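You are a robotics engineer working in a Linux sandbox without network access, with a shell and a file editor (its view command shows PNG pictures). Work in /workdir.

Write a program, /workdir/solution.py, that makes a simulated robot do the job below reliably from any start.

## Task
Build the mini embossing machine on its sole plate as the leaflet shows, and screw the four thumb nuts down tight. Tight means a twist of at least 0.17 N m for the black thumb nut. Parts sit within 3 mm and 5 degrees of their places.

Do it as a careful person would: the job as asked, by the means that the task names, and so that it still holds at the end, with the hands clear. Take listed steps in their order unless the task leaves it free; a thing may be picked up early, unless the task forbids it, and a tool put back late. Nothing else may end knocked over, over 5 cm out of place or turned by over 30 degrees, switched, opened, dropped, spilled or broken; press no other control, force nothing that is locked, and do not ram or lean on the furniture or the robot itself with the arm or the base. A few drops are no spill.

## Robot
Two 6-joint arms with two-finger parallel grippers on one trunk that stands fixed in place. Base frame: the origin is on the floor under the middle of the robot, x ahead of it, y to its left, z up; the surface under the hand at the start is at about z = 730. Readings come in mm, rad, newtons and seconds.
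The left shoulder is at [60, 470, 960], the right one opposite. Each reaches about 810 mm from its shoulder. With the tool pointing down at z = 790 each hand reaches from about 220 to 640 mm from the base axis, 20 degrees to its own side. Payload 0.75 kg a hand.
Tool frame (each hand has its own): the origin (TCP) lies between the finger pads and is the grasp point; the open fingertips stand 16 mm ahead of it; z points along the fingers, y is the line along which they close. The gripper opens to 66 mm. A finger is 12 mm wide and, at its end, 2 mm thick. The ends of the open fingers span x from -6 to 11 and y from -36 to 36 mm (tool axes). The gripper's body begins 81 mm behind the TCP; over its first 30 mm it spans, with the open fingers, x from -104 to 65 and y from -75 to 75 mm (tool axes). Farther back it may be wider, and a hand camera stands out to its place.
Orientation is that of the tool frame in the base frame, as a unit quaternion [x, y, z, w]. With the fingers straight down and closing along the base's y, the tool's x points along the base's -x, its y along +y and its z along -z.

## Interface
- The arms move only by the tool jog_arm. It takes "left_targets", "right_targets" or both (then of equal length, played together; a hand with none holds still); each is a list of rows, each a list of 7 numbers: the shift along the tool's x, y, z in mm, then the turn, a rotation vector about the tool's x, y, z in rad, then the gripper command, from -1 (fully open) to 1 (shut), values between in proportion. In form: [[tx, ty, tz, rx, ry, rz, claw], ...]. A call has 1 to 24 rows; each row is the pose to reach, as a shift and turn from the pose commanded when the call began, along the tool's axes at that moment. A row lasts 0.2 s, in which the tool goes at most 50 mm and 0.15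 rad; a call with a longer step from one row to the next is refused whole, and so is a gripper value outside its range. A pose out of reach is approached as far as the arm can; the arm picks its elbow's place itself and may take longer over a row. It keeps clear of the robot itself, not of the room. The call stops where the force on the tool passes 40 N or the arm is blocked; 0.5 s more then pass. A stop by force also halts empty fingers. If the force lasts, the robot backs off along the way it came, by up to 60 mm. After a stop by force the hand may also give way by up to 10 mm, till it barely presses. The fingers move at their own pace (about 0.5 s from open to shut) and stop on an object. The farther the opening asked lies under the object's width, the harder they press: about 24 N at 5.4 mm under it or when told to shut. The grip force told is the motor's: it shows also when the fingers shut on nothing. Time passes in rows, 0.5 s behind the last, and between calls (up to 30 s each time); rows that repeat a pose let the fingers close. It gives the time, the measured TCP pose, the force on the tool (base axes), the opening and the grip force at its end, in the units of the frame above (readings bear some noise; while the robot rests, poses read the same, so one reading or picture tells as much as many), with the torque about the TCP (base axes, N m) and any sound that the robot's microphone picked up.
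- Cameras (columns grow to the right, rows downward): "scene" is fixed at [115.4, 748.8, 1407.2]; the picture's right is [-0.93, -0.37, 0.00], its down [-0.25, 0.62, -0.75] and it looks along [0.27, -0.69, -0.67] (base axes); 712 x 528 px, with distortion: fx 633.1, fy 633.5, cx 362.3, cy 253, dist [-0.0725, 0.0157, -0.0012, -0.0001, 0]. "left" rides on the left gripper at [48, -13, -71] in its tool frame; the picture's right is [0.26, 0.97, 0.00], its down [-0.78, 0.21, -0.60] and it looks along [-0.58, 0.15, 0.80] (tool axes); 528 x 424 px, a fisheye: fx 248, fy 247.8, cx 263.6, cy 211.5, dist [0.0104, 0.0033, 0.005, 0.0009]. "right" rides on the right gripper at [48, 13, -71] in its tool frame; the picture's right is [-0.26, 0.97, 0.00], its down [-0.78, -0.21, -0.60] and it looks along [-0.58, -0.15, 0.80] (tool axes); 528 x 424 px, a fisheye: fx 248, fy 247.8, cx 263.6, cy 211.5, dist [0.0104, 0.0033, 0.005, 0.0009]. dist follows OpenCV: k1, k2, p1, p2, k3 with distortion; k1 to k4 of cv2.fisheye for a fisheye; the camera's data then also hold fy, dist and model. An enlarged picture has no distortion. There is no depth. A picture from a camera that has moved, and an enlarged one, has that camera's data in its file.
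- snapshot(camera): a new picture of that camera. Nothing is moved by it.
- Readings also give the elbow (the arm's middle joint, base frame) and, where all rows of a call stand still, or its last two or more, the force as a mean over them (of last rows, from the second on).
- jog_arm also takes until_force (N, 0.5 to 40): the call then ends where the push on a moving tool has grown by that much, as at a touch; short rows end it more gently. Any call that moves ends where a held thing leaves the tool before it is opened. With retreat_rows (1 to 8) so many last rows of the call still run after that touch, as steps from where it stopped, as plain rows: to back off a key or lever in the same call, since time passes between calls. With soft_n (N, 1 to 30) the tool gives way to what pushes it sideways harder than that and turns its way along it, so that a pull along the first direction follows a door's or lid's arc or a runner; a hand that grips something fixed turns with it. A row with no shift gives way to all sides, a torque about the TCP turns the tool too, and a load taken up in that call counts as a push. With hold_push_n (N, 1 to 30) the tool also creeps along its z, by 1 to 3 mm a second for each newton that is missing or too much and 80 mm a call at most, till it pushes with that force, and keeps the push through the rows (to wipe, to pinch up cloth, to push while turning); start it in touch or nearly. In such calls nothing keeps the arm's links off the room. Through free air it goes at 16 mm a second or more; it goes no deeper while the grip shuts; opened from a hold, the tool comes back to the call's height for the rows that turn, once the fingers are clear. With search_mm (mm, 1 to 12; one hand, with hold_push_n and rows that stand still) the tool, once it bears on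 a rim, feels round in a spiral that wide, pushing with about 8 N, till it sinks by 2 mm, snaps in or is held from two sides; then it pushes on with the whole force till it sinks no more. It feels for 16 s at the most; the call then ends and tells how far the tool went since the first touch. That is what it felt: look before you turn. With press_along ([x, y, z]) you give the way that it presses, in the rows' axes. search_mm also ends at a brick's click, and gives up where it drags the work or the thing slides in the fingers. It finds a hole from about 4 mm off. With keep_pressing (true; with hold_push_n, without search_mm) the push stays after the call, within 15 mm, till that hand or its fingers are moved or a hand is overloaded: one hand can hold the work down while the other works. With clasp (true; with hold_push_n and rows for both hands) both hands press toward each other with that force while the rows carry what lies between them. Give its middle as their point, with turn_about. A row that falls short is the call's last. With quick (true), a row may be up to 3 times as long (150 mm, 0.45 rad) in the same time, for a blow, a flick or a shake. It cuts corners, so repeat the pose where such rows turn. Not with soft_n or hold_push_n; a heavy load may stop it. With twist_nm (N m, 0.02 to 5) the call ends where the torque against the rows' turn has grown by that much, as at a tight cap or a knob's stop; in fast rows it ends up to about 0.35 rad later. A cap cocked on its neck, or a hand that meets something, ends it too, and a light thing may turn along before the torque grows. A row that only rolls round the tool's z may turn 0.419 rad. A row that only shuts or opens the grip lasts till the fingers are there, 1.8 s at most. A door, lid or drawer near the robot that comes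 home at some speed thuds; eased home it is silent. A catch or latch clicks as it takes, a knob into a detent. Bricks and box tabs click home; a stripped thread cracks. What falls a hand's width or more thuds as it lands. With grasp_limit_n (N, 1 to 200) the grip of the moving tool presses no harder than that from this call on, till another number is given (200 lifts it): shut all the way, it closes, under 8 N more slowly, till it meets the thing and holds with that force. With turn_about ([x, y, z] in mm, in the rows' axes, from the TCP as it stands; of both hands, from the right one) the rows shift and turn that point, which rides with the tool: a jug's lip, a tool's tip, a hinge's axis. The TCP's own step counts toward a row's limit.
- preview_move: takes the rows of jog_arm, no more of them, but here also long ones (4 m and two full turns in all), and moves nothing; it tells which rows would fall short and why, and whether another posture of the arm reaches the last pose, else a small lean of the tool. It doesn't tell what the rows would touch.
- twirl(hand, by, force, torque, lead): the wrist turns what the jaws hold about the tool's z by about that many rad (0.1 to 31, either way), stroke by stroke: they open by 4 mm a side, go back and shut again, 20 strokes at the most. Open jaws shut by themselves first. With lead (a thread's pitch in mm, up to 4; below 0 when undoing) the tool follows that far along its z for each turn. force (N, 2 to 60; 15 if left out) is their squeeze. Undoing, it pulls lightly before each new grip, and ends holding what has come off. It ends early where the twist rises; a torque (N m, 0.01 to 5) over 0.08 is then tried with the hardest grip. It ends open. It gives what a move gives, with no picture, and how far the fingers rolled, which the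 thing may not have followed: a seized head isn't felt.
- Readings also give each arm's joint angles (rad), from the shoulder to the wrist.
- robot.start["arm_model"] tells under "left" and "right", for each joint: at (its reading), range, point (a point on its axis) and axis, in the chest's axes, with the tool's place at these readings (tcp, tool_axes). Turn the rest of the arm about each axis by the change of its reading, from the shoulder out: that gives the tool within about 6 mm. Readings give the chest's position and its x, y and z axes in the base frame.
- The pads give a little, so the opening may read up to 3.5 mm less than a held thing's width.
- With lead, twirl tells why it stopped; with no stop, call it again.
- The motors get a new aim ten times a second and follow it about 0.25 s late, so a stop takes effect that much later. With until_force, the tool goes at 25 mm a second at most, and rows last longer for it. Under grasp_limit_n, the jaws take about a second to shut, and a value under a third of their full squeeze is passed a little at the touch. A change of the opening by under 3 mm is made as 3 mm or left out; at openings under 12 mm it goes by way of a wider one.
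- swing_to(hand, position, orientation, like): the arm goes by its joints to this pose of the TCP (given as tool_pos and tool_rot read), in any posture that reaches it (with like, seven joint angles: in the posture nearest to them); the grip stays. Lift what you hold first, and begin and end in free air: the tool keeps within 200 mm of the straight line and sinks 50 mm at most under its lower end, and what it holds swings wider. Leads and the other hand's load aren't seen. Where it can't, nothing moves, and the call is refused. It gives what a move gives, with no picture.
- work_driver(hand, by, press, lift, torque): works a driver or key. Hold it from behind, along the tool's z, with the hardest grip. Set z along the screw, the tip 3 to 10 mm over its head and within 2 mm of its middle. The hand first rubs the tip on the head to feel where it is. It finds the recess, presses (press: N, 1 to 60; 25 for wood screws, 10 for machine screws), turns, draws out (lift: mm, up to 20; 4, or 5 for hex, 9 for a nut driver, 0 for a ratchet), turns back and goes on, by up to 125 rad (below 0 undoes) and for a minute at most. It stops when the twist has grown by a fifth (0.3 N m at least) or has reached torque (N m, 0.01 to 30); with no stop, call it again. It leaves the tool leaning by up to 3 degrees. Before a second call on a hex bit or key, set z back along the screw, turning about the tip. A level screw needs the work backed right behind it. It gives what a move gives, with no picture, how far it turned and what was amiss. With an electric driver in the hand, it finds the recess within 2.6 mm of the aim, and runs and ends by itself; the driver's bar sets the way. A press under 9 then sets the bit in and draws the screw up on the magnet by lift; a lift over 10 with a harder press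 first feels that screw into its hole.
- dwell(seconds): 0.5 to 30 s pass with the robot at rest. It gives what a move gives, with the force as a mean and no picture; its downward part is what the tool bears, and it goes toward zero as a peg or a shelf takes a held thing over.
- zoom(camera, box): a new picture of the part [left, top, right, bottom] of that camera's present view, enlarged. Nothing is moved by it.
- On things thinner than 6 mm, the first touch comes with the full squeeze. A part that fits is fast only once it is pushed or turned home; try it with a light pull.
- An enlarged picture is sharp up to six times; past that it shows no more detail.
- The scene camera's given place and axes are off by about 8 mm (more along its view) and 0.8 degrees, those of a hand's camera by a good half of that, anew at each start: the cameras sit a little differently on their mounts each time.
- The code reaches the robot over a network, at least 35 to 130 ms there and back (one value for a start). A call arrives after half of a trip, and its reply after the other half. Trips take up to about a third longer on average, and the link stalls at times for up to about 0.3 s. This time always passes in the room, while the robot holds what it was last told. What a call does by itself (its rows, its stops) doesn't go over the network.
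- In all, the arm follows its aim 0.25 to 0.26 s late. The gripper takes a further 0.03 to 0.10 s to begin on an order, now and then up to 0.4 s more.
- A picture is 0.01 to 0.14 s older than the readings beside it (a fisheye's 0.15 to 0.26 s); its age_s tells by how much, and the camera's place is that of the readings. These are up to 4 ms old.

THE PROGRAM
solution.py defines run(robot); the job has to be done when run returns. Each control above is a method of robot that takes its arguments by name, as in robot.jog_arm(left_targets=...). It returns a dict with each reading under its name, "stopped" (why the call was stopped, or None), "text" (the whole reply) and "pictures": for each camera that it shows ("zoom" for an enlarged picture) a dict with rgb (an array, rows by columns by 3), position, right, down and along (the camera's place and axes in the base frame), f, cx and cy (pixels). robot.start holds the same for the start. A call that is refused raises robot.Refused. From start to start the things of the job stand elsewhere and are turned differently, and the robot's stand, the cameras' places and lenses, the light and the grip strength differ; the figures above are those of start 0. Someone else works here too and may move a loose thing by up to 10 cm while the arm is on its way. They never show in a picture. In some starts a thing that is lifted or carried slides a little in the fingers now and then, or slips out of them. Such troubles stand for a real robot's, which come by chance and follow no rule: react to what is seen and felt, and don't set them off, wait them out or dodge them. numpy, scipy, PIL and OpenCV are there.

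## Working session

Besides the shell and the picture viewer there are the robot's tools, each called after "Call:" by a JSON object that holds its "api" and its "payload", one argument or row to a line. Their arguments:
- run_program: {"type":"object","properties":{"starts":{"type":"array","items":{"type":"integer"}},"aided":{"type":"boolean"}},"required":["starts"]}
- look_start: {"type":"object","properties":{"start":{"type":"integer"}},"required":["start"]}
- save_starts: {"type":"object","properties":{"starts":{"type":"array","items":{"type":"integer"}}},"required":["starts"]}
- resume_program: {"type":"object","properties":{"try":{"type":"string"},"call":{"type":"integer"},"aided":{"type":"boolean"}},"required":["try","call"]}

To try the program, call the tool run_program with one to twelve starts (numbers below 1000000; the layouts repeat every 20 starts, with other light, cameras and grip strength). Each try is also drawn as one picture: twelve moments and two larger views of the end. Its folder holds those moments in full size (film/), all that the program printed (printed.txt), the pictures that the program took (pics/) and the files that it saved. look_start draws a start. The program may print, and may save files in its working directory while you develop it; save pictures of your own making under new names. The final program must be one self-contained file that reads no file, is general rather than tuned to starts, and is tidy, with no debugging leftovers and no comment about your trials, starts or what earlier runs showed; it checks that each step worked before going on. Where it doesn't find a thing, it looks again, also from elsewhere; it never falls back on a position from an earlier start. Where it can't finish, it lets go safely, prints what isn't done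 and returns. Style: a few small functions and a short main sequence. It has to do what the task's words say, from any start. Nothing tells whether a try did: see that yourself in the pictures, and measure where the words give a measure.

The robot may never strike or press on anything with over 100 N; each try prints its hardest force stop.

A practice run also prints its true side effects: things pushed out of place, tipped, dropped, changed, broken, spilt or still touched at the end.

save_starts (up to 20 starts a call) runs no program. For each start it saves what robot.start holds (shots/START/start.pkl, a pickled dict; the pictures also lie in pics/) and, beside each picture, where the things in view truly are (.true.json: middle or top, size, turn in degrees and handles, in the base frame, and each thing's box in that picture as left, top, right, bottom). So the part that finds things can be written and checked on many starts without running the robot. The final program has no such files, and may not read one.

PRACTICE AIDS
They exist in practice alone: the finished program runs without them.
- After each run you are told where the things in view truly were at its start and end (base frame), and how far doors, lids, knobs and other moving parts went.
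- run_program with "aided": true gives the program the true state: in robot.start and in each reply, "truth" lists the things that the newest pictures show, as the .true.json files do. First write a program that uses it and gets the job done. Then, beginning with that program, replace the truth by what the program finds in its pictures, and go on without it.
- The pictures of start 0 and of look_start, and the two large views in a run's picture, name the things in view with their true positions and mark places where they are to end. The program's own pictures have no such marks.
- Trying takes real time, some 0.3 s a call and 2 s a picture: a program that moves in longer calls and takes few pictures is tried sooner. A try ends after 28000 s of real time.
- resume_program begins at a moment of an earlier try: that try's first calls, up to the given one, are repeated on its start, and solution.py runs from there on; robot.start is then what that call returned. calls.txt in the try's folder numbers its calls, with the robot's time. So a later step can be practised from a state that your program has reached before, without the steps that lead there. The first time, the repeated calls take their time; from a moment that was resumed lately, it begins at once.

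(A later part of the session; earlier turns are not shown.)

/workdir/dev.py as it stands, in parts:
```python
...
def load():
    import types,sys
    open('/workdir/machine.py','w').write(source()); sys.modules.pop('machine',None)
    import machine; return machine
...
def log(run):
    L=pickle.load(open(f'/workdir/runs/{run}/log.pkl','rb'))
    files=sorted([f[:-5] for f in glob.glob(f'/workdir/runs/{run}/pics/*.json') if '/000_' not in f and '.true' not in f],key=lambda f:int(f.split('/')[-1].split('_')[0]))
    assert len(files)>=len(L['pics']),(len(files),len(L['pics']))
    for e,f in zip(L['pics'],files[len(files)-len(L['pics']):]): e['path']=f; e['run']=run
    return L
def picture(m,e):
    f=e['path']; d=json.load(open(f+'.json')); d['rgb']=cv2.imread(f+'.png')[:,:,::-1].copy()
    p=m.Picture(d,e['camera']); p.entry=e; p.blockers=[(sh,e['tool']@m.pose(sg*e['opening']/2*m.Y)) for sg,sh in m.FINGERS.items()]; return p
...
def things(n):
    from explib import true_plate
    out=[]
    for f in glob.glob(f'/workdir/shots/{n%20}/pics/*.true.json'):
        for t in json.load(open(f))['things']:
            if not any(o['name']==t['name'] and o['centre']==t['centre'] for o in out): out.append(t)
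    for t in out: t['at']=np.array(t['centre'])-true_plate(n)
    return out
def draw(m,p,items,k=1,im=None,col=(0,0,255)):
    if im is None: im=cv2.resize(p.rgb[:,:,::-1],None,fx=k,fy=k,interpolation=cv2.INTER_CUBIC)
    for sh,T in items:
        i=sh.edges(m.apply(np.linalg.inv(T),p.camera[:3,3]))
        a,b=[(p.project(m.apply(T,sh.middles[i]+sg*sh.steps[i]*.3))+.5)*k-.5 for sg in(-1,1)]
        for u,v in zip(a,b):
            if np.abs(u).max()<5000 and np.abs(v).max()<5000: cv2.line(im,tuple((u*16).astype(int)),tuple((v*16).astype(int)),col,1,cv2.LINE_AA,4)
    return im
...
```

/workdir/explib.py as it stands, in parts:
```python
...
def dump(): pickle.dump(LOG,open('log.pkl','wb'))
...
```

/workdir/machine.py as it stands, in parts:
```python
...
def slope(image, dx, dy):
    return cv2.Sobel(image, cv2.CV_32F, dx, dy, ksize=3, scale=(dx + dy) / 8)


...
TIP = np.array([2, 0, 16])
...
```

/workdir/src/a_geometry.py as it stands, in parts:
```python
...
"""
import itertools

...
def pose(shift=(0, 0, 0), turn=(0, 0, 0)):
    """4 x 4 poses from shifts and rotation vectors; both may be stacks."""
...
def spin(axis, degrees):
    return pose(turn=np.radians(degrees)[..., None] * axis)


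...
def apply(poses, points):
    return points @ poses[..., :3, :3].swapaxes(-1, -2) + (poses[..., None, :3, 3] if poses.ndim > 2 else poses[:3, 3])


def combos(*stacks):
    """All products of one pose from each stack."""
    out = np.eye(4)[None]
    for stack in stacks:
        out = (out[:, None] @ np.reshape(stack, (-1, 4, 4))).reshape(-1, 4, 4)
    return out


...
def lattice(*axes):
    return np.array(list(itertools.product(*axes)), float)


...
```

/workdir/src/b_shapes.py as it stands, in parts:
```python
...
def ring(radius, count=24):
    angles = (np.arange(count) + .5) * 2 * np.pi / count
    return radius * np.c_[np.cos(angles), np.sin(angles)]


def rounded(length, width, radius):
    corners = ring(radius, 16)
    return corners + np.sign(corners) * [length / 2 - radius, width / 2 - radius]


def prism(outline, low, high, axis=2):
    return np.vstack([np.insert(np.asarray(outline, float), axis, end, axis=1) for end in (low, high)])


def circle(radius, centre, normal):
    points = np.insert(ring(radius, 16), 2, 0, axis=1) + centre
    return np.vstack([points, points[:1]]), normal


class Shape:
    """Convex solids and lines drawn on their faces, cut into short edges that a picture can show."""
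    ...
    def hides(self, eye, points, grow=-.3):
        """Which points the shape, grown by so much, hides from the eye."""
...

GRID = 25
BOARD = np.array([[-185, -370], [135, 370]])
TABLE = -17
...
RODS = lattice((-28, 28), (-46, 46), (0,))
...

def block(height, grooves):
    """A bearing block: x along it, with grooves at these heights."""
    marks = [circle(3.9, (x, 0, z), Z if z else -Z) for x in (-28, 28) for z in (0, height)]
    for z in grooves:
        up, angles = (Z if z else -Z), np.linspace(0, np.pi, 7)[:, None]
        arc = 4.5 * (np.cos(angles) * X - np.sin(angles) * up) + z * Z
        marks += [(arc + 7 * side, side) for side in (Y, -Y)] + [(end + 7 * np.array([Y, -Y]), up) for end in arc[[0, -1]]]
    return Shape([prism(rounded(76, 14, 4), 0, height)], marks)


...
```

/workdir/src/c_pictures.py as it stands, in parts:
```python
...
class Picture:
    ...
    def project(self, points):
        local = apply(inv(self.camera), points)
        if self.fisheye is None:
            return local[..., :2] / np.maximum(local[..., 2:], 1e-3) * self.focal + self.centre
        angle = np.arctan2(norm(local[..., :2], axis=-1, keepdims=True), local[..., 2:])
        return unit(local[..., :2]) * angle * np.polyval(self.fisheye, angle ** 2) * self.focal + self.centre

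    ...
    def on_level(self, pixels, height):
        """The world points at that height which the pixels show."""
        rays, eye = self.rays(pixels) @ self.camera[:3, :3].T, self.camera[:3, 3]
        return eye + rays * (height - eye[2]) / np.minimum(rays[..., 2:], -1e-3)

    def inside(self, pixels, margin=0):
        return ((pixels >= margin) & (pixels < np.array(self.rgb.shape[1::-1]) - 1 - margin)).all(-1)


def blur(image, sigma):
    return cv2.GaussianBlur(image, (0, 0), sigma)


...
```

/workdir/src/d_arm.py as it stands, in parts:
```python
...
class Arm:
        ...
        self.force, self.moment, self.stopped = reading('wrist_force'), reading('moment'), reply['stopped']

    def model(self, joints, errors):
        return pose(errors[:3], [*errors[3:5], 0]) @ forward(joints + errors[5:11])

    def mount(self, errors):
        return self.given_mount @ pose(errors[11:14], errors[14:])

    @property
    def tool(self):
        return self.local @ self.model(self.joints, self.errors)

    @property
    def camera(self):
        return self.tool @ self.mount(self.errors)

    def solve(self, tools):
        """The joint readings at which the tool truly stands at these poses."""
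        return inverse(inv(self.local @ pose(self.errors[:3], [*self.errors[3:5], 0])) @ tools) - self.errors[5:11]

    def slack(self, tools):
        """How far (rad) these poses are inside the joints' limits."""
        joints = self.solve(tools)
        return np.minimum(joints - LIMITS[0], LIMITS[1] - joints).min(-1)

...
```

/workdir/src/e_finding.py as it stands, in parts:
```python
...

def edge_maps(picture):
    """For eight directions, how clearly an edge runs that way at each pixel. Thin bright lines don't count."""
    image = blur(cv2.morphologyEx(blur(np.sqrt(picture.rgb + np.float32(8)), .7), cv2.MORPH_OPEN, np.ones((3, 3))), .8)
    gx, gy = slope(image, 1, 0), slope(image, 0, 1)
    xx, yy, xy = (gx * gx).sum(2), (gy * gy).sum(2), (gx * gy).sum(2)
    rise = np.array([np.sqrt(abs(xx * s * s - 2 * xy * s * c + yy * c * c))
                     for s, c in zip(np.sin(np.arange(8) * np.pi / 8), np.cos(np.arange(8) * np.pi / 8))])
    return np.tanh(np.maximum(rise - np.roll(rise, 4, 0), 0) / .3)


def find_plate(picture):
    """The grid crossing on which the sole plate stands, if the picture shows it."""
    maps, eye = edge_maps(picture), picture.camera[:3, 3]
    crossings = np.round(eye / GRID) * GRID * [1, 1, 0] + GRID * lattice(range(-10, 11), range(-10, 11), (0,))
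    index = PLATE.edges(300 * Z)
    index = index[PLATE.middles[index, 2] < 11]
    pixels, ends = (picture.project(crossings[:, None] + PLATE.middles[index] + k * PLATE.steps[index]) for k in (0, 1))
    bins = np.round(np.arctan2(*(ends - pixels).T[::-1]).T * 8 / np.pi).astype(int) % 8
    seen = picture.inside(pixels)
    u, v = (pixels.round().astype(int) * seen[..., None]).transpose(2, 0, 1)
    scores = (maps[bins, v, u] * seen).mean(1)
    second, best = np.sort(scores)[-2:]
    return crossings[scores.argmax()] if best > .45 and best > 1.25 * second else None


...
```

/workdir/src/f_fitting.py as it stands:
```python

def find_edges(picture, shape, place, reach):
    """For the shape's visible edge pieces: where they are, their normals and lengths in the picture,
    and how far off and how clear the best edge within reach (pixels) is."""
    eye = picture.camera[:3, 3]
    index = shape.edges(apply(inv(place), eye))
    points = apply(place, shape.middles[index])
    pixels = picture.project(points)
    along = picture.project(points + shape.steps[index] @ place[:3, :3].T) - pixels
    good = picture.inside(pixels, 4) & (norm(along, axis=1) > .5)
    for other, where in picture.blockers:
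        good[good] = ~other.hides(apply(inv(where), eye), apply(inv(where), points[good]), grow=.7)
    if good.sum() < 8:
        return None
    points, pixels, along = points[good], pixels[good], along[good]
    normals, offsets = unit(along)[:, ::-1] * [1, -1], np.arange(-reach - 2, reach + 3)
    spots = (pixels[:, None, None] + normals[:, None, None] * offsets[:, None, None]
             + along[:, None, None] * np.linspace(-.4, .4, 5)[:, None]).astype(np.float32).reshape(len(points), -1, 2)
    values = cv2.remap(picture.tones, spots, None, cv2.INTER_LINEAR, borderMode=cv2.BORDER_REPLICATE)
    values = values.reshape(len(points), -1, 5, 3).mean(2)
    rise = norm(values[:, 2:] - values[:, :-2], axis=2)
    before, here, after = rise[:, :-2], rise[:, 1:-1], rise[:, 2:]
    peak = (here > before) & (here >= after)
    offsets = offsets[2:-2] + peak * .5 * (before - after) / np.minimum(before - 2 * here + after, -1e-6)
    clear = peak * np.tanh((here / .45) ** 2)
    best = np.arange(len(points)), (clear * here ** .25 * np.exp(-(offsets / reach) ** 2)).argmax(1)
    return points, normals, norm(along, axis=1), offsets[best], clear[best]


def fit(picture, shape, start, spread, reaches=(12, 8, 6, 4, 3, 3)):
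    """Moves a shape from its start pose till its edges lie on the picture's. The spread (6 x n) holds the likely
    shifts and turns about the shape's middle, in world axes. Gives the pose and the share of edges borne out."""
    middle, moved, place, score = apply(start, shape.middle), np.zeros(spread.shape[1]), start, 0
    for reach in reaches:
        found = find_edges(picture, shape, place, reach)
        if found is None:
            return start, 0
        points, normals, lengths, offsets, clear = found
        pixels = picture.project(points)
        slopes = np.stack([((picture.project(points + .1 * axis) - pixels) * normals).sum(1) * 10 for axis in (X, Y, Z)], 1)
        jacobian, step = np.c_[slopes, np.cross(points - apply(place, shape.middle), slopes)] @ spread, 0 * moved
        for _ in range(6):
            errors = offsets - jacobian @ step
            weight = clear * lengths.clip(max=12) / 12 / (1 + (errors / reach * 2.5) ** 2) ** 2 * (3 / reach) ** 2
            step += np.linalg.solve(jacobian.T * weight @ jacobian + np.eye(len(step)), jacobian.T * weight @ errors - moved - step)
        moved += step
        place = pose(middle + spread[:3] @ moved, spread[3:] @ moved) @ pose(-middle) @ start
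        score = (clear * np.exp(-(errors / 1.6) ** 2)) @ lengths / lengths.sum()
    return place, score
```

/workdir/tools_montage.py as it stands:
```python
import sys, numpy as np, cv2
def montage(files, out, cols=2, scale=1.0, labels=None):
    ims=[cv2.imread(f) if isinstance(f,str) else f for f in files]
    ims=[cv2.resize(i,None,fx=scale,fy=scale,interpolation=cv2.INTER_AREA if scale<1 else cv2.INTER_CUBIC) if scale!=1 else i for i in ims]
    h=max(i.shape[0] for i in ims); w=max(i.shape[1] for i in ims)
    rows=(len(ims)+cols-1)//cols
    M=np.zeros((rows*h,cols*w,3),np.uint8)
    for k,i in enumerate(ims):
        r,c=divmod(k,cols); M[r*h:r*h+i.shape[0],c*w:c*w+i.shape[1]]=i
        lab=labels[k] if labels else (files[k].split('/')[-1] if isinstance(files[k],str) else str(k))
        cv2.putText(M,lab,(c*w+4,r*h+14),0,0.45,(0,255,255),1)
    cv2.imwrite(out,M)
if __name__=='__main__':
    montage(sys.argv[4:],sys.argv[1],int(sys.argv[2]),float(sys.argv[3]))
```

```bash
cd /workdir
python3 - <<'EOF'
p='/workdir/src/b_shapes.py'; s=open(p).read()
s=s[:s.index("def block(")]+'''def ground(points):
    """The height of the mat or the table under points."""
    return np.where(((points[..., :2] > BOARD[0]) & (points[..., :2] < BOARD[1])).all(-1), 0., TABLE)


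def pinches(axis, width, spots, depth=5):
    """Grasps that close along an axis of the part, at these spots, from all round: tool poses and widths."""
    facing = spin(Z, -90) if axis[0] else spin(X, 90) if axis[2] else np.eye(4)
    tools = combos(pose(spots), facing, spin(Y, np.arange(0, 360, 7.5)), spin(Z, np.array([0, 180])), pose(depth * Z - TIP))
    return tools, np.full(len(tools), width)


class Kind:
    """A kind of part: its shape and colour, the turns that leave it the same, the ways it can lie, and its grasps."""

    def __init__(self, name, count, shape, colour, same, lying, grasps, holder=None):
        self.name, self.count, self.shape, self.colour, self.same = name, count, shape, colour, same
        turns = np.array([spin(axis, degrees) for axis, degrees in lying])
        self.rests = pose(-apply(turns, shape.corners)[..., 2].min(1)[:, None] * Z
                          - apply(turns, shape.middle[None])[:, 0] * [1, 1, 0]) @ turns
        self.found_in = self.rests if holder is None else np.vstack([[pose(holder * Z)], self.rests])
        self.grasps, self.widths = map(np.concatenate, zip(*grasps))


def block(name, height, grooves):
    marks = [circle(4, (x, 0, z), Z if z else -Z) for x in (-28, 28) for z in (0, height)]
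    for z in grooves:
        up, angles = (Z if z else -Z), np.linspace(0, np.pi, 7)[:, None]
        arc = 4.5 * (np.cos(angles) * X - np.sin(angles) * up) + z * Z
        marks += [(arc + 7 * side, side) for side in (Y, -Y)] + [(end + 7 * np.array([Y, -Y]), up) for end in arc[[0, -1]]]
    along = (-26, -13, 0, 13, 26)
    return Kind(f'{name} bearing block', 2, Shape([prism(rounded(76, 14, 4), 0, height)], marks), name,
                combos(HALF_TURN, [np.eye(4), pose(height * Z, np.pi * X)][:len(grooves)]),
                [(X, 0), (X, 90), (Y, 90), (X, 180)][:5 - len(grooves)],
                [pinches(Y, 14, lattice(along, (0,), {6, height / 2, height - 6, height - 11})),
                 pinches(Z, height, lattice((-16, 16, -28, 28), (0,), (height / 2,)), 3)])


HALF_TURN = spin(Z, np.array([0, 180]))
ROLLER = prism(ring(11), -37, 37, 1), prism(ring(4, 12), -54, 54, 1)
CRANK = prism(np.vstack([ring(8, 16), ring(8, 16) - [0, 36]]), -62.5, -57, 1), prism(ring(6.5, 12) - [0, 36], -86, -62.5, 1)
ROLLER_GRASPS = pinches(X, 22, lattice((0,), (-12, 0, 12), (0,)), 7)
TEAL, CREAM, ORANGE = block('teal', 20, [20]), block('cream', 42, [0, 42]), block('orange', 24, [0])
PLAIN = Kind('plain roller', 1, Shape(ROLLER), 'steel', combos(HALF_TURN, spin(Y, np.arange(0, 360, 10))), [(X, 0)],
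             [ROLLER_GRASPS], holder=21.5)
CRANKED = Kind('roller with crank', 1, Shape(ROLLER + CRANK), 'steel', np.eye(4)[None], [(Y, 83), (Y, -83)],
               [(spin(Y, roll) @ ROLLER_GRASPS[0], ROLLER_GRASPS[1]) for roll in range(-90, 90, 10)], holder=49.5)
BED = Kind('feed bed', 2, Shape([prism([(-29, 0), (21, 0), (29, 22), (29, 27), (26, 30), (-29, 30)], -28, 28, 1)]), 'cream',
           np.eye(4)[None], [(X, 0), (X, 180), (X, 90), (X, -90), (Y, -90)],
           [pinches(Y, 56, lattice((-15, 0, 15), (0,), (9, 16, 23))), pinches(X, 58, lattice((0,), (-14, 0, 14), (25,)), 3),
            pinches(Z, 30, lattice((-15, 0, 12), (-15, 0, 15), (15,)))])
HOOD = Kind('hood', 1, Shape([prism(rounded(76, 106, 6), 0, 6), prism(rounded(12, 40, 3), 6, 24)],
                             [circle(4, rod + 6 * Z, Z) for rod in RODS]), 'teal', HALF_TURN, [(X, 0)],
            [pinches(X, 12, lattice((0,), (-10, 0, 10), (16, 18))), pinches(Y, 40, lattice((0,), (0,), (16, 18)))], holder=9)
NUT = Kind('thumb nut', 4, Shape([prism(ring(6, 16), 0, 9), prism(ring(11.7, 16), 9.5, 21)],
                                 [circle(3.3, (0, 0, 21), Z), circle(3.3, (0, 0, 0), -Z)]), 'black',
           spin(Z, np.arange(0, 360, 15)), [(X, 0), (X, 180), (X, 90), (X, 62)], [pinches(Y, 23, [[0, 0, 15]])])
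KINDS = TEAL, ORANGE, HOOD, BED, CREAM, CRANKED, PLAIN, NUT
'''
open(p,'w').write(s)
p='/workdir/src/f_fitting.py'; s=open(p).read()
s=s.replace('''        score = (clear * np.exp(-(errors / 1.6) ** 2)) @ lengths / lengths.sum()
    return place, score''','''    lengths = lengths * norm(middle - picture.camera[:3, 3]) / picture.focal[0]
    borne = (clear * np.exp(-(errors / 2) ** 2)) @ lengths
    return Match(borne - .4 * lengths.sum(), borne / lengths.sum(), place)''')
s=s.replace("return start, 0","return Match(-1e3, 0, start)")
s=s.replace("middle, moved, place, score = apply(start, shape.middle), np.zeros(spread.shape[1]), start, 0","middle, moved, place = apply(start, shape.middle), np.zeros(spread.shape[1]), start")
s=s.replace("def find_edges(","""Match = collections.namedtuple('Match', 'evidence share place')
LYING = np.diag([5, 5, .3, .002, .002, .15])
FREE = np.diag([5, 5, 5, .15, .15, .15])


def find_edges(""")
s+='''

def colour_maps(rgb, grey):
    """How well colours suit each paint, from 0 to 1, given the colour of the mat."""
    r, g, b = np.moveaxis(np.log((rgb + 4.) / (grey + 4.)), -1, 0)
    warmth, light = r - b, (r + g + b) / 3
    rules = {'teal': -warmth - .25, 'orange': np.minimum(warmth - .5, 2 * (r - g - .15)),
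             'cream': np.minimum(.33 - abs(warmth - .08), light + .4), 'steel': .35 - abs(warmth),
             'black': np.minimum(.45 - abs(warmth), -.25 - light)}
    return {name: np.clip(.5 + 5 * rule, 0, 1) for name, rule in rules.items()}


class Plan:
    """A picture redrawn as if from straight above."""

    def __init__(self, picture, middle, half, step):
        self.eye, self.step, self.corner = picture.camera[:3, 3], step, middle[:2] - half
        size = int(2 * half / step)
        self.spots = np.dstack([np.indices((size, size)).T * step + self.corner, np.zeros((size, size))])
        pixels = picture.project(self.spots).astype(np.float32)
        self.rgb = cv2.remap(blur(picture.rgb, max(.5, step * picture.focal[0] / self.eye[2] / 2.5)), pixels, None, cv2.INTER_LINEAR)
        hidden = ~picture.inside(pixels[::3, ::3], 3)
        for shape, where in picture.blockers:
            hidden |= shape.hides(apply(inv(where), self.eye), apply(inv(where), self.spots[::3, ::3].reshape(-1, 3)), 1).reshape(hidden.shape)
        self.seen = cv2.resize(1 - hidden.astype(np.float32), (size, size)) > .9
        self.edges = [np.where(self.seen, blur(cv2.dilate(edges, np.ones((2, 2))), .7), .25).astype(np.float32)
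                      for edges in edge_maps(self.rgb)]
        self.colours = colour_maps(blur(self.rgb.astype(np.float32), 1), picture.grey)

    def guesses(self, kind, count):
        """The poses at which the outline of a kind of part, seen from above, fits best."""
        found, size = [], len(self.rgb)
        for rest in kind.found_in:
            index = kind.shape.edges(apply(inv(rest), 1e4 * Z))
            points, steps = apply(rest, kind.shape.middles[index]), kind.shape.steps[index] @ rest[:3, :3].T
            height = np.median(points[:, 2])
            keep = (abs(points[:, 2] - height) < 8) & (norm(steps[:, :2], axis=1) > 1)
            points, steps = points[keep], steps[keep]
            scale = self.eye[2] / (self.eye[2] - height + 5) / self.step
            reach = int(norm(points[:, :2], axis=1).max() * scale) + 2
            edges = [np.pad(edges, reach, constant_values=.25) for edges in self.edges]
            paint = np.pad(np.where(self.seen, self.colours[kind.colour], .5).astype(np.float32), reach, constant_values=.5)
            best, yaws = np.zeros((size, size), np.float32), np.zeros((size, size))
            for yaw in np.arange(0, 180, 6 if reach * self.step > 25 else 20):
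                turned, run = apply(spin(Z, yaw), points)[:, :2] * scale, apply(spin(Z, yaw), steps)
                bins = np.round(np.arctan2(run[:, 1], run[:, 0]) * 8 / np.pi).astype(int) % 8
                score = sum(edges[k][v:v + size, u:u + size] for k, (u, v) in zip(bins, turned.round().astype(int) + reach))
                inner = (turned[::4] * .6).round().astype(int) + reach
                score *= sum(paint[v:v + size, u:u + size] for u, v in inner) / len(inner) / len(bins)
                yaws[score > best], best = yaw, np.maximum(best, score)
            peaks = np.argwhere((best == cv2.dilate(best, np.ones((9, 9)))) & (best > .3) & self.seen)
            for v, u in sorted(peaks, key=lambda peak: -best[tuple(peak)])[:count]:
                spots = [self.eye + (self.spots[v, u] - self.eye) * (1 - (height + level) / self.eye[2]) - height * Z
                         for level in (0, TABLE)]
                spot = spots[int(ground(spots[0]) < 0)]
                found.append((best[v, u], pose(spot, np.radians(yaws[v, u]) * Z) @ rest))
        return sorted(found, key=lambda guess: -guess[0])
'''
open(p,'w').write(s)
p='/workdir/src/e_finding.py'; s=open(p).read()
s=s.replace("def edge_maps(picture):","def edge_maps(rgb):").replace("np.sqrt(picture.rgb + np.float32(8))","np.sqrt(rgb + np.float32(8))").replace("edge_maps(picture), picture","edge_maps(picture.rgb), picture")
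open(p,'w').write(s)
p='/workdir/src/a_geometry.py'; s=open(p).read()
s=s.replace("import itertools","import collections\nimport itertools")
open(p,'w').write(s)
p='/workdir/src/c_pictures.py'; s=open(p).read()
s=s.replace('''    def inside(self''','''    @property
    def grey(self):
        """The colour of the mat, from the greyish pixels where it should be."""
        pixels = lattice(*(np.arange(4, size, 8) for size in self.rgb.shape[1::-1]))
        colours = self.rgb[tuple(pixels.astype(int).T[::-1])].astype(float)
        mat = (ground(self.on_level(pixels, 0)) == 0) & (np.ptp(colours, axis=1) < .25 * colours.max(1)) & (colours.max(1) > 75)
        return np.median(colours[mat], axis=0) if mat.sum() > 50 else np.full(3, np.median(colours))

    def inside(self''')
open(p,'w').write(s)
EOF
cat > t24.py <<'EOF'
import dev,sys,numpy as np,cv2,glob,time,collections
m=dev.load(); from machine import *
NAME={'teal bearing block':TEAL,'cream bearing block':CREAM,'orange bearing block':ORANGE,'plain steel roller':PLAIN,'roller with crank':CRANKED,'cream feed bed':BED,'teal machine hood':HOOD,'black thumb nut':NUT}
RUNS=[r.split('/')[-1] for r in sorted(glob.glob('/workdir/runs/01[01]_*'))]
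if __name__=='__main__':
  T=collections.defaultdict(list); F=collections.defaultdict(list)
  for run in RUNS[int(sys.argv[1])::int(sys.argv[2])]:
    L=dev.log(run); n=int(run.split('start')[1]); tr=[t for t in dev.things(n) if t['name'] in NAME]; best=[0]*len(tr); t0=time.time(); npic=0
    for e in L['pics']:
        if e['tag']!='survey': continue
        p=dev.picture(m,e); mid=p.on_level(p.centre-[0,55],0); pl=Plan(p,mid,190,1.6); npic+=1
        for k in KINDS:
            seen=[]
            for s,P in pl.guesses(k,5):
                c=apply(P,k.shape.middle)
                if any(norm(c-o)<25 for o in seen): continue
                seen.append(c)
                hit=[i for i,t in enumerate(tr) if NAME[t['name']] is k and norm((t['at']-c)[:2])<25]
                if hit: best[hit[0]]=max(best[hit[0]],s)
                else: F[k.name].append(s)
    for t,b in zip(tr,best):
        T[NAME[t['name']].name].append(b)
        if b<.5: print(run,t['name'],t['at'],t['tilt'],round(float(b),2))
    print(run,(time.time()-t0)/npic)
  for k in T: print(k,np.percentile(T[k],[0,10,50]),'false >.4,.5,.6',[(np.array(F[k])>x).sum().item() for x in (.4,.5,.6)])
EOF
export OPENBLAS_NUM_THREADS=1; timeout 500 python3 t24.py 0 2
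```

```text
Traceback (most recent call last):
  File "/workdir/t24.py", line 2, in <module>
    m=dev.load(); from machine import *
  File "/workdir/dev.py", line 8, in load
    import machine; return machine
    ^^^^^^^^^^^^^^
  File "/workdir/machine.py", line 199, in <module>
    ROLLER_GRASPS = pinches(X, 22, lattice((0,), (-12, 0, 12), (0,)), 7)
  File "/workdir/machine.py", line 166, in pinches
    tools = combos(pose(spots), facing, spin(Y, np.arange(0, 360, 7.5)), spin(Z, np.array([0, 180])), pose(depth * Z - TIP))
                                                                                                                       ^^^
NameError: name 'TIP' is not defined
```

```bash
cd /workdir && sed -i '/^TIP = /d' src/d_arm.py && sed -i 's/^GRID = 25/TIP = np.array([2, 0, 16])\nGRID = 25/' src/b_shapes.py && sed -i 's/{6, height \/ 2, height - 6, height - 11}/sorted({6, height \/ 2, height - 6, height - 11})/' src/b_shapes.py; export OPENBLAS_NUM_THREADS=1; timeout 500 python3 t24.py 0 2
```

```text
010_start1 1.0374476909637451
011_start20 0.9960406720638275
011_start23 0.97403883934021
011_start25 black thumb nut [-155. -406.   -7.] 0 0.0
011_start25 1.0342941582202911
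011_start27 1.0767129957675934
011_start31 1.1009823381900787
011_start35 1.0809235572814941
teal bearing block [0.66 0.8  0.93] false >.4,.5,.6 [202, 184, 157]
cream bearing block [0.73 0.81 0.92] false >.4,.5,.6 [451, 358, 171]
orange bearing block [0.85 0.86 0.94] false >.4,.5,.6 [87, 66, 53]
plain roller [0.67 0.67 0.69] false >.4,.5,.6 [188, 185, 97]
roller with crank [0.63 0.7  0.77] false >.4,.5,.6 [469, 400, 75]
feed bed [0.66 0.67 0.86] false >.4,.5,.6 [399, 357, 185]
hood [0.6  0.71 0.88] false >.4,.5,.6 [1, 0, 0]
thumb nut [0.   0.77 0.88] false >.4,.5,.6 [366, 341, 230]
```

```bash
cd /workdir && cat > t25.py <<'EOF'
from t24 import *
from tools_montage import montage
ims=[]
for run,i in (('010_start1',2),('011_start25',7),('011_start31',1)):
    e=[e for e in dev.log(run)['pics'] if e['tag']=='survey'][i]; p=dev.picture(m,e); pl=Plan(p,p.on_level(p.centre-[0,55],0),190,1.6)
    g=lambda a:cv2.cvtColor((np.clip(a,0,1)*255).astype(np.uint8),cv2.COLOR_GRAY2BGR)
    ims+=[pl.rgb[:,:,::-1].copy(),g(np.max(pl.edges,0)),g(pl.colours['cream']),g(pl.colours['black']),(np.dstack([pl.colours['teal'],pl.colours['steel']*.4,pl.colours['orange']])*255).astype(np.uint8)]; print(p.grey)
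montage(ims,'tmp/m.png',5,1.3)
EOF
python3 t25.py
```

```text
[153. 164. 161.]
[141. 150. 148.]
[138. 148. 145.]
```

View /workdir/tmp/m.png

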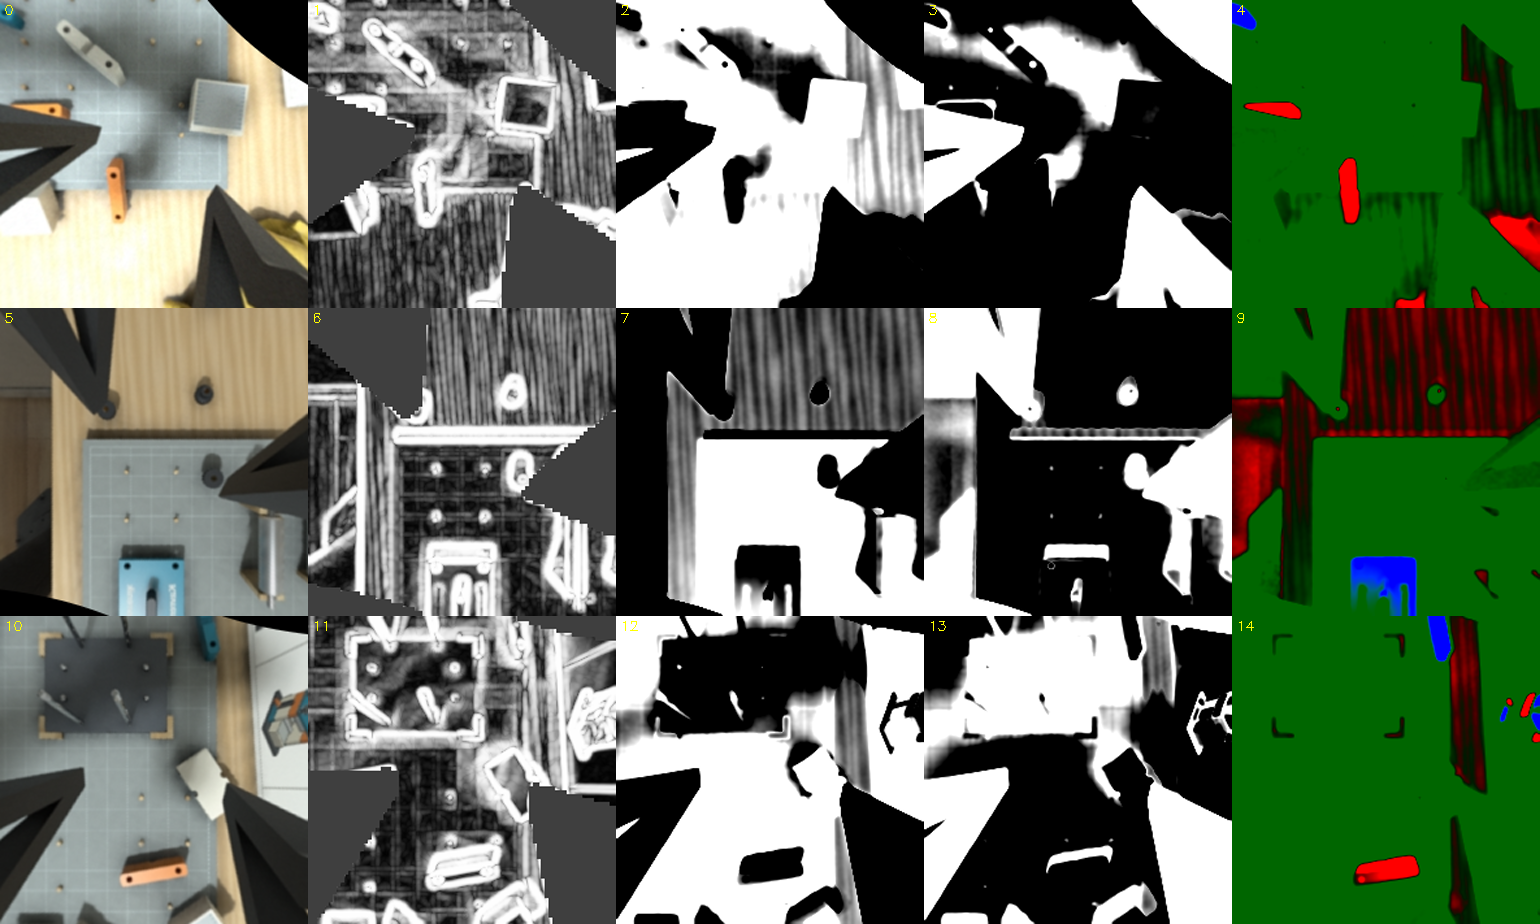

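```bash
cd /workdir && python3 - <<'EOF'
p='/workdir/src/e_finding.py'; s=open(p).read()
a=s.index("def edge_maps"); b=s.index("def find_plate")
s=s[:a]+'''def edge_maps(rgb, slack):
    """For eight directions, how clearly an edge runs that way near each pixel. Thin bright lines don't count."""
    image = blur(cv2.morphologyEx(blur(np.sqrt(rgb + np.float32(8)), .5), cv2.MORPH_OPEN, np.ones((3, 3))), .6)
    gx, gy = slope(image, 1, 0), slope(image, 0, 1)
    xx, yy, xy = (gx * gx).sum(2), (gy * gy).sum(2), (gx * gy).sum(2)
    rise, direction, maps = np.hypot(xx - yy, 2 * xy), np.arctan2(2 * xy, xx - yy), []
    for angle in np.arange(8) * np.pi / 8:
        across = np.array([round(np.cos(angle)), -round(np.sin(angle))])
        crest = (rise >= np.roll(rise, across, (0, 1))) & (rise >= np.roll(rise, -across, (0, 1)))
        clear = crest * rise / (rise + .12) * np.clip(-2.5 * np.cos(direction - 2 * angle) - 1.3, 0, 1)
        maps.append(blur(cv2.dilate(clear.astype(np.float32), np.ones((slack, slack))), .6))
    return np.array(maps)


'''+s[b:]
s=s.replace("edge_maps(picture.rgb)","edge_maps(picture.rgb, 5)")
open(p,'w').write(s)
p='/workdir/src/f_fitting.py'; s=open(p).read()
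s=s.replace('''[np.where(self.seen, blur(cv2.dilate(edges, np.ones((2, 2))), .7), .25).astype(np.float32)
                      for edges in edge_maps(self.rgb)]''','''np.where(self.seen, edge_maps(self.rgb, 3), np.float32(.25))''')
s=s.replace("2 * (r - g - .15)","2 * (r - g - .27)").replace("light + .4)","light + .6)")
open(p,'w').write(s)
EOF
sed -i 's/for x in (.4,.5,.6)/for x in (.3,.4,.5,.6)/; s/if b<.5/if b<.45/' t24.py; export OPENBLAS_NUM_THREADS=1; timeout 500 python3 t24.py 0 2;  python3 t25.py
```

```text
010_start1 0.9929206371307373
011_start20 0.9873819649219513
011_start23 1.0179512202739716
011_start25 black thumb nut [-155. -406.   -7.] 0 0.34
011_start25 1.0234777927398682
011_start27 0.989741712808609
011_start31 0.9555002450942993
011_start35 0.990627110004425
teal bearing block [0.47 0.63 0.74] false >.4,.5,.6 [183, 164, 77, 11]
cream bearing block [0.6  0.65 0.7 ] false >.4,.5,.6 [419, 267, 119, 46]
orange bearing block [0.54 0.6  0.75] false >.4,.5,.6 [49, 30, 17, 1]
plain roller [0.53 0.54 0.57] false >.4,.5,.6 [191, 118, 36, 14]
roller with crank [0.6  0.6  0.65] false >.4,.5,.6 [432, 120, 2, 0]
feed bed [0.48 0.53 0.69] false >.4,.5,.6 [412, 332, 55, 4]
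hood [0.48 0.56 0.69] false >.4,.5,.6 [4, 0, 0, 0]
thumb nut [0.34 0.62 0.73] false >.4,.5,.6 [326, 185, 86, 8]
[153. 164. 161.]
[141. 150. 148.]
[138. 148. 145.]
```

```bash
cd /workdir && cat >> src/f_fitting.py <<'EOF'


def paint(picture, kind, place):
    """How well the colour at a pose suits a kind of part, from 0 to 1."""
    points = apply(place, (kind.shape.skin[::3] + kind.shape.middle * .25) / 1.25)
    pixels = picture.project(points)[picture.shows(points)].round().astype(int)
    colours = picture.rgb[pixels[:, 1], pixels[:, 0]]
    return colour_maps(colours, picture.grey)[kind.colour].mean() if len(colours) > len(points) / 3 else 0


def identify(picture, kind, spot, known=()):
    """The best match for a kind of part near a spot: lying flat in one of its ways, or else at a slant."""
    shape, plan = kind.shape, Plan(picture, picture.on_level(picture.project(spot), 0), 75, 1.3)
    starts = [place for _, place in plan.guesses(kind, 2) if norm((apply(place, shape.middle) - spot)[:2]) < 30][:6]
    turned = [pose(place[:3, 3] * [2, 2, 0]) @ HALF_TURN[1] @ place for place in starts]
    starts = [*known, *starts, *(pose(apply(a, shape.middle) - apply(b, shape.middle)) @ b for a, b in zip(starts, turned))]
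    flat = sorted((fit(picture, shape, start, LYING) for start in starts), key=lambda match: -match.evidence)
    if not flat or flat[0].share < .2:
        return Match(-1e3, 0, None)
    slanted = []
    for match, tilt in itertools.product(flat[:3], np.radians(np.vstack([[0, 0], apply(spin(Z, 45), np.c_[ring(20, 4), [0] * 4])[:, :2]]))):
        top = apply(match.place, shape.middle) * [1, 1, 0] + apply(match.place, shape.corners)[:, 2].max() * Z
        slanted.append(fit(picture, shape, pose(top, [*tilt, 0]) @ pose(-top) @ match.place, FREE, (16, 12, 8, 6, 4, 3, 3)))
    slanted = max(slanted, key=lambda match: match.evidence)
    best = slanted if slanted.evidence > flat[0].evidence + .06 * len(shape.middles) ** .5 * 10 else flat[0]
    return best._replace(share=best.share * min(1, 1.5 * paint(picture, kind, best.place)))
EOF
python3 - <<'EOF'
p='/workdir/src/f_fitting.py'; s=open(p).read()
s=s.replace('''    good = picture.inside(pixels, 4) & (norm(along, axis=1) > .5)
    for other, where in picture.blockers:
        good[good] = ~other.hides(apply(inv(where), eye), apply(inv(where), points[good]), grow=.7)
''','''    good = picture.shows(points) & (norm(along, axis=1) > .5)
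''').replace('''    eye = picture.camera[:3, 3]
    index = shape.edges(apply(inv(place), eye))''','''    index = shape.edges(apply(inv(place), picture.camera[:3, 3]))''')
s=s.replace('''        hidden = ~picture.inside(pixels[::3, ::3], 3)
        for shape, where in picture.blockers:
            hidden |= shape.hides(apply(inv(where), self.eye), apply(inv(where), self.spots[::3, ::3].reshape(-1, 3)), 1).reshape(hidden.shape)
        self.seen = cv2.resize(1 - hidden.astype(np.float32), (size, size)) > .9
''','''        seen = picture.shows(self.spots[1::3, 1::3].reshape(-1, 3)).astype(np.float32)
        self.seen = cv2.resize(seen.reshape(int(len(seen) ** .5), -1), (size, size)) > .9
''').replace("FREE = np.diag([5, 5, 5,","FREE = np.diag([5, 5, 8,")
open(p,'w').write(s)
p='/workdir/src/c_pictures.py'; s=open(p).read()
a=s.index("    def inside("); b=s.index("def blur")
s=s[:a]+'''    def shows(self, points):
        """Which points lie in the picture and aren't hidden by the fingers or other known things."""
        pixels = self.project(points)
        good = ((pixels >= 4) & (pixels < np.array(self.rgb.shape[1::-1]) - 5)).all(-1)
        for shape, place in self.blockers:
            back = inv(place)
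            good[good] = ~shape.hides(apply(back, self.camera[:3, 3]), apply(back, points[good]), grow=.7)
        return good


'''+s[b:]
s=s.replace("    @property\n    def grey","    @functools.cached_property\n    def grey")
open(p,'w').write(s)
p='/workdir/src/a_geometry.py'; s=open(p).read()
s=s.replace("import itertools","import functools\nimport itertools")
open(p,'w').write(s)
p='/workdir/src/e_finding.py'; s=open(p).read()
s=s.replace("seen = picture.inside(pixels)","seen = ((pixels >= 0) & (pixels < np.array(maps.shape[:0:-1]) - 1)).all(-1)")
open(p,'w').write(s)
EOF
cat > t26.py <<'EOF'
from t24 import *
from tools_montage import montage
import pickle
R=[];t0=time.time();rng=np.random.default_rng(0)
for run in RUNS[int(sys.argv[1])::int(sys.argv[2])]:
    for e in dev.log(run)['pics']:
        t=e.get('truth')
        if not t or t['name'] not in NAME: continue
        k=NAME[t['name']]; p=dev.picture(m,e); 
        r=identify(p,k,t['at']+rng.uniform(-6,6,3))
        if r.place is None: R.append((run,k.name,0,-99,99,0,t['tilt'],0,e,None,0)); continue
        c=apply(r.place,k.shape.middle); vis=p.shows(apply(r.place,k.shape.middles)).mean()
        R.append((run,k.name,r.share,r.evidence,norm(c-t['at']),np.degrees(np.arccos(r.place[2,2])),t['tilt'],vis,e,r.place,c-t['at']))
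print('time each',(time.time()-t0)/len(R)); pickle.dump(R,open(f'tmp/R{sys.argv[1]}.pkl','wb'))
EOF
cat > t27.py <<'EOF'
from t24 import *
from tools_montage import montage
import pickle
R=sum([pickle.load(open(f'tmp/R{i}.pkl','rb')) for i in (0,1)],[]); K={k.name:k for k in KINDS}; ims=[];lab=[]
for n,k in K.items():
    r=[x for x in R if x[1]==n and x[7]>.75]
    def ok(x): return x[4]<4 and (abs(x[5]-x[6])<6 or k is PLAIN or (k is CREAM and abs(180-x[5]-x[6])<6))
    g=[x for x in r if ok(x)]; b=[x for x in r if not ok(x)]
    print(n,len([x for x in R if x[1]==n]),len(r),'good',len(g),'share',np.percentile([x[2] for x in g],[0,10,50]),'evid',np.percentile([x[3] for x in g],[0,10,50]),'err',np.percentile([x[4] for x in g],[50,90]),'bias',np.mean([x[10] for x in g],0))
    for x in b:
        print('   ',x[0],[round(float(v),2) for v in x[2:8]]); p=dev.picture(m,x[8]); ims.append(dev.draw(m,p,[(k.shape,x[9])])); lab.append(f'{x[0][4:]} {x[2]:.2f} tilt {x[5]:.0f}/{x[6]}')
if ims: montage(ims[:20],'tmp/m.png',5,.6,lab)
EOF
export OPENBLAS_NUM_THREADS=1; python3 dev.py; (timeout 550 python3 t26.py 0 2 & sleep 2; timeout 550 python3 t26.py 1 2; wait); python3 t27.py
```

```text
time each 0.21648384213447572
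time each 0.21490133771992692
teal bearing block 42 38 good 38 share [0.7  0.86 0.9 ] evid [161.03 170.   202.13] err [0.91 1.4 ] bias [ 0.21 -0.18  0.02]
orange bearing block 56 41 good 36 share [0.79 0.88 0.93] evid [129.28 171.11 199.63] err [0.77 1.43] bias [-0.04  0.24  0.11]
    011_start23 [0.41, 100.52, 5.95, 79.8, 0.0, 1.0]
    010_start8 [0.07, 24.3, 46.51, 87.45, 0.0, 0.84]
    011_start29 [0.43, 58.0, 22.9, 74.35, 20.0, 0.91]
    011_start38 [0.28, 47.03, 19.08, 78.46, 0.0, 1.0]
    011_start38 [0.29, 6.12, 36.18, 78.68, 0.0, 0.81]
hood 28 23 good 23 share [0.59 0.65 0.84] evid [254.76 291.54 311.35] err [1.18 2.82] bias [ 0.86  0.16 -0.93]
feed bed 48 40 good 18 share [0.75 0.8  0.89] evid [129.73 148.24 175.88] err [1.23 3.59] bias [ 0.09  0.42 -0.17]
    010_start1 [0.78, 206.85, 3.34, 8.39, 0.0, 1.0]
    010_start1 [0.63, 56.52, 20.87, 88.67, 28.0, 1.0]
    011_start20 [0.85, 148.43, 8.89, 9.55, 0.0, 0.77]
    011_start20 [0.56, 74.92, 12.73, 176.41, 19.0, 0.94]
    011_start20 [0.71, 115.63, 10.92, 19.74, 19.0, 0.96]
    011_start23 [0.8, 167.68, 6.48, 12.75, 0.0, 1.0]
    011_start23 [0.78, 148.73, 8.09, 178.63, 0.0, 1.0]
    011_start25 [0.83, 131.03, 10.95, 169.31, 0.0, 1.0]
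    011_start25 [0.83, 190.67, 4.1, 152.26, 0.0, 1.0]
    011_start31 [0.9, 210.27, 10.35, 3.5, 0.0, 1.0]
    011_start35 [0.58, 69.02, 8.28, 173.08, 31.0, 1.0]
    011_start35 [0.6, 82.81, 5.98, 8.29, 31.0, 0.84]
    010_start8 [0.76, 108.91, 2.02, 177.53, 0.0, 1.0]
    010_start8 [0.7, 148.34, 2.52, 178.73, 0.0, 1.0]
    010_start8 [0.76, 146.67, 2.02, 159.39, 21.0, 1.0]
    011_start22 [0.86, 231.13, 4.86, 2.05, 0.0, 0.96]
    011_start22 [0.76, 118.03, 13.65, 8.62, 0.0, 0.81]
    011_start26 [0.7, 131.33, 4.82, 6.49, 8.0, 1.0]
    011_start26 [0.77, 135.05, 8.13, 20.42, 20.0, 0.98]
    011_start29 [0.79, 126.05, 1.62, 170.1, 0.0, 0.79]
    011_start33 [0.6, 72.26, 18.85, 92.78, 20.0, 1.0]
    011_start38 [0.73, 196.12, 4.47, 0.42, 0.0, 1.0]
cream bearing block 53 43 good 42 share [0.74 0.81 0.87] evid [142.18 167.44 197.27] err [0.94 1.58] bias [-0.39  0.34  0.13]
    011_start27 [0.38, -5.13, 17.85, 4.8, 0.0, 0.81]
roller with crank 42 39 good 30 share [0.72 0.73 0.8 ] evid [156.11 166.18 213.98] err [1.16 2.18] bias [ 0.75 -0.46  0.04]
    011_start25 [0.81, 192.82, 4.09, 17.66, 0.0, 1.0]
    011_start27 [0.67, 190.49, 7.04, 21.14, 0.0, 1.0]
    011_start31 [0.63, 84.94, 22.54, 99.4, 0.0, 0.76]
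    011_start35 [0.72, 147.91, 5.88, 5.7, 0.0, 1.0]
    011_start35 [0.63, 161.72, 7.65, 21.46, 0.0, 1.0]
    010_start8 [0.73, 208.4, 5.67, 18.08, 0.0, 1.0]
    010_start8 [0.66, 127.12, 7.98, 21.68, 0.0, 1.0]
    011_start38 [0.7, 146.14, 6.54, 17.7, 0.0, 1.0]
    011_start38 [0.72, 181.78, 9.59, 29.09, 0.0, 0.94]
plain roller 28 26 good 2 share [0.76 0.76 0.77] evid [ 96.01  97.41 103.01] err [2.16 2.2 ] bias [ 0.02 -2.04 -0.61]
    010_start1 [0.85, 143.66, 7.12, 0.07, 9.0, 1.0]
    010_start1 [0.8, 153.39, 4.97, 5.97, 9.0, 1.0]
    011_start20 [0.82, 129.37, 6.66, 5.5, 9.0, 1.0]
    011_start20 [0.8, 149.98, 5.57, 6.19, 9.0, 1.0]
    011_start23 [0.76, 136.85, 5.85, 7.63, 9.0, 1.0]
    011_start25 [0.7, 90.7, 7.13, 6.18, 9.0, 1.0]
    011_start25 [0.78, 138.79, 4.92, 6.04, 9.0, 1.0]
    011_start27 [0.82, 129.59, 5.63, 6.4, 9.0, 1.0]
    011_start27 [0.8, 156.18, 4.96, 8.24, 9.0, 1.0]
    011_start31 [0.83, 129.56, 6.2, 1.17, 9.0, 1.0]
    011_start31 [0.72, 118.97, 4.53, 5.49, 9.0, 1.0]
    011_start35 [0.81, 135.71, 6.29, 15.44, 9.0, 1.0]
    011_start35 [0.76, 140.44, 6.01, 20.55, 9.0, 1.0]
    010_start8 [0.8, 101.83, 14.11, 2.51, 9.0, 0.87]
    011_start22 [0.8, 157.08, 5.38, 7.21, 9.0, 1.0]
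    011_start24 [0.82, 126.65, 8.21, 15.93, 9.0, 1.0]
    011_start24 [0.8, 155.92, 4.78, 7.39, 9.0, 1.0]
    011_start26 [0.76, 140.02, 5.96, 17.76, 9.0, 1.0]
    011_start29 [0.85, 141.99, 7.03, 0.96, 9.0, 1.0]
    011_start29 [0.82, 166.8, 4.55, 5.15, 9.0, 1.0]
    011_start33 [0.82, 137.4, 6.37, 3.74, 9.0, 1.0]
    011_start33 [0.8, 157.39, 5.22, 5.98, 9.0, 1.0]
    011_start38 [0.87, 147.69, 6.06, 1.07, 9.0, 1.0]
    011_start38 [0.8, 161.89, 5.29, 7.45, 9.0, 1.0]
thumb nut 101 91 good 27 share [0.67 0.73 0.84] evid [38.99 45.38 60.65] err [1.99 2.84] bias [ 1.21 -0.17  0.05]
    010_start1 [0.88, 58.96, 5.85, 2.02, 0.0, 0.97]
    010_start1 [0.86, 59.94, 7.88, 0.66, 0.0, 1.0]
    010_start1 [0.63, 30.31, 6.73, 27.19, 180.0, 1.0]
    010_start1 [0.87, 74.34, 6.41, 2.4, 0.0, 1.0]
    010_start1 [0.85, 64.37, 9.41, 0.36, 0.0, 1.0]
    010_start1 [0.8, 49.59, 4.97, 10.93, 180.0, 1.0]
    011_start20 [0.79, 58.52, 4.03, 3.18, 0.0, 1.0]
    011_start20 [0.29, -7.61, 9.98, 90.0, 0.0, 0.87]
    011_start20 [0.9, 54.46, 7.19, 0.44, 0.0, 0.86]
    011_start20 [0.85, 91.63, 4.09, 1.81, 0.0, 1.0]
    011_start20 [0.83, 71.61, 7.85, 1.07, 0.0, 1.0]
    011_start20 [0.84, 56.48, 3.78, 10.94, 0.0, 1.0]
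    011_start20 [0.89, 66.67, 9.48, 2.9, 0.0, 1.0]
    011_start20 [0.88, 86.76, 10.66, 1.34, 0.0, 1.0]
    011_start23 [0.78, 56.66, 1.36, 6.06, 0.0, 1.0]
    011_start23 [0.83, 70.78, 4.35, 2.79, 0.0, 1.0]
    011_start23 [0.73, 41.31, 2.13, 16.12, 180.0, 1.0]
    011_start25 [0.69, 34.06, 7.38, 21.67, 180.0, 1.0]
    011_start25 [0.84, 58.93, 1.65, 6.08, 0.0, 1.0]
    011_start25 [0.85, 66.29, 9.96, 5.32, 0.0, 1.0]
    011_start25 [0.73, 39.52, 4.39, 17.92, 180.0, 1.0]
    011_start27 [0.88, 63.6, 8.36, 0.53, 0.0, 1.0]
    011_start27 [0.85, 60.55, 3.31, 6.11, 0.0, 1.0]
    011_start27 [0.9, 68.65, 9.17, 0.61, 0.0, 1.0]
    011_start27 [0.83, 55.4, 6.67, 1.85, 0.0, 1.0]
    011_start31 [0.85, 70.13, 9.26, 3.33, 0.0, 1.0]
    011_start31 [0.3, 28.44, 27.99, 93.46, 0.0, 1.0]
    011_start35 [0.85, 61.36, 5.15, 2.25, 0.0, 1.0]
    011_start35 [0.81, 81.39, 4.15, 3.16, 0.0, 1.0]
    011_start35 [0.86, 60.74, 1.59, 9.06, 0.0, 1.0]
    010_start8 [0.82, 70.86, 6.74, 2.06, 0.0, 1.0]
    010_start8 [0.78, 70.71, 7.19, 0.61, 0.0, 1.0]
    010_start8 [0.89, 92.85, 7.56, 1.36, 0.0, 1.0]
    010_start8 [0.88, 75.07, 8.64, 1.14, 0.0, 1.0]
    010_start8 [0.88, 68.95, 9.92, 0.87, 0.0, 0.99]
    010_start8 [0.88, 67.29, 8.92, 1.72, 0.0, 1.0]
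    011_start22 [0.89, 69.46, 1.8, 6.32, 0.0, 1.0]
    011_start22 [0.86, 59.86, 8.88, 1.32, 0.0, 1.0]
    011_start22 [0.89, 66.65, 8.1, 1.12, 0.0, 1.0]
    011_start22 [0.83, 65.52, 8.87, 2.17, 0.0, 1.0]
    011_start22 [0.88, 67.82, 5.7, 3.33, 0.0, 1.0]
    011_start22 [0.86, 81.92, 12.54, 0.93, 0.0, 1.0]
    011_start24 [0.5, 15.26, 2.71, 62.0, 180.0, 1.0]
    011_start24 [0.88, 58.4, 8.43, 4.42, 0.0, 0.88]
    011_start24 [0.85, 63.72, 8.74, 0.98, 0.0, 1.0]
    011_start24 [0.85, 61.0, 8.54, 1.84, 0.0, 1.0]
    011_start26 [0.54, 28.83, 3.79, 163.92, 180.0, 1.0]
    011_start26 [0.85, 59.37, 8.27, 0.8, 0.0, 1.0]
    011_start26 [0.76, 43.43, 3.56, 12.81, 180.0, 1.0]
    011_start29 [0.88, 71.57, 9.4, 2.0, 0.0, 1.0]
    011_start29 [0.92, 67.45, 5.88, 2.21, 0.0, 1.0]
    011_start29 [0.88, 81.76, 5.17, 2.67, 0.0, 1.0]
    011_start29 [0.82, 60.87, 4.35, 91.07, 90.0, 1.0]
    011_start33 [0.87, 76.41, 5.62, 1.52, 0.0, 1.0]
    011_start33 [0.83, 60.22, 6.44, 1.72, 0.0, 1.0]
    011_start33 [0.88, 61.28, 9.95, 2.29, 0.0, 0.93]
    011_start33 [0.86, 81.61, 5.29, 2.47, 0.0, 1.0]
    011_start33 [0.84, 58.38, 5.39, 1.25, 0.0, 1.0]
    011_start33 [0.84, 57.99, 7.73, 1.52, 0.0, 1.0]
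    011_start33 [0.89, 77.24, 5.78, 2.4, 0.0, 1.0]
    011_start38 [0.83, 56.14, 6.88, 3.16, 0.0, 1.0]
    011_start38 [0.51, 21.78, 2.06, 161.89, 62.0, 1.0]
    011_start38 [0.86, 59.85, 6.48, 1.71, 0.0, 1.0]
    011_start38 [0.87, 65.11, 7.53, 1.37, 0.0, 1.0]
```

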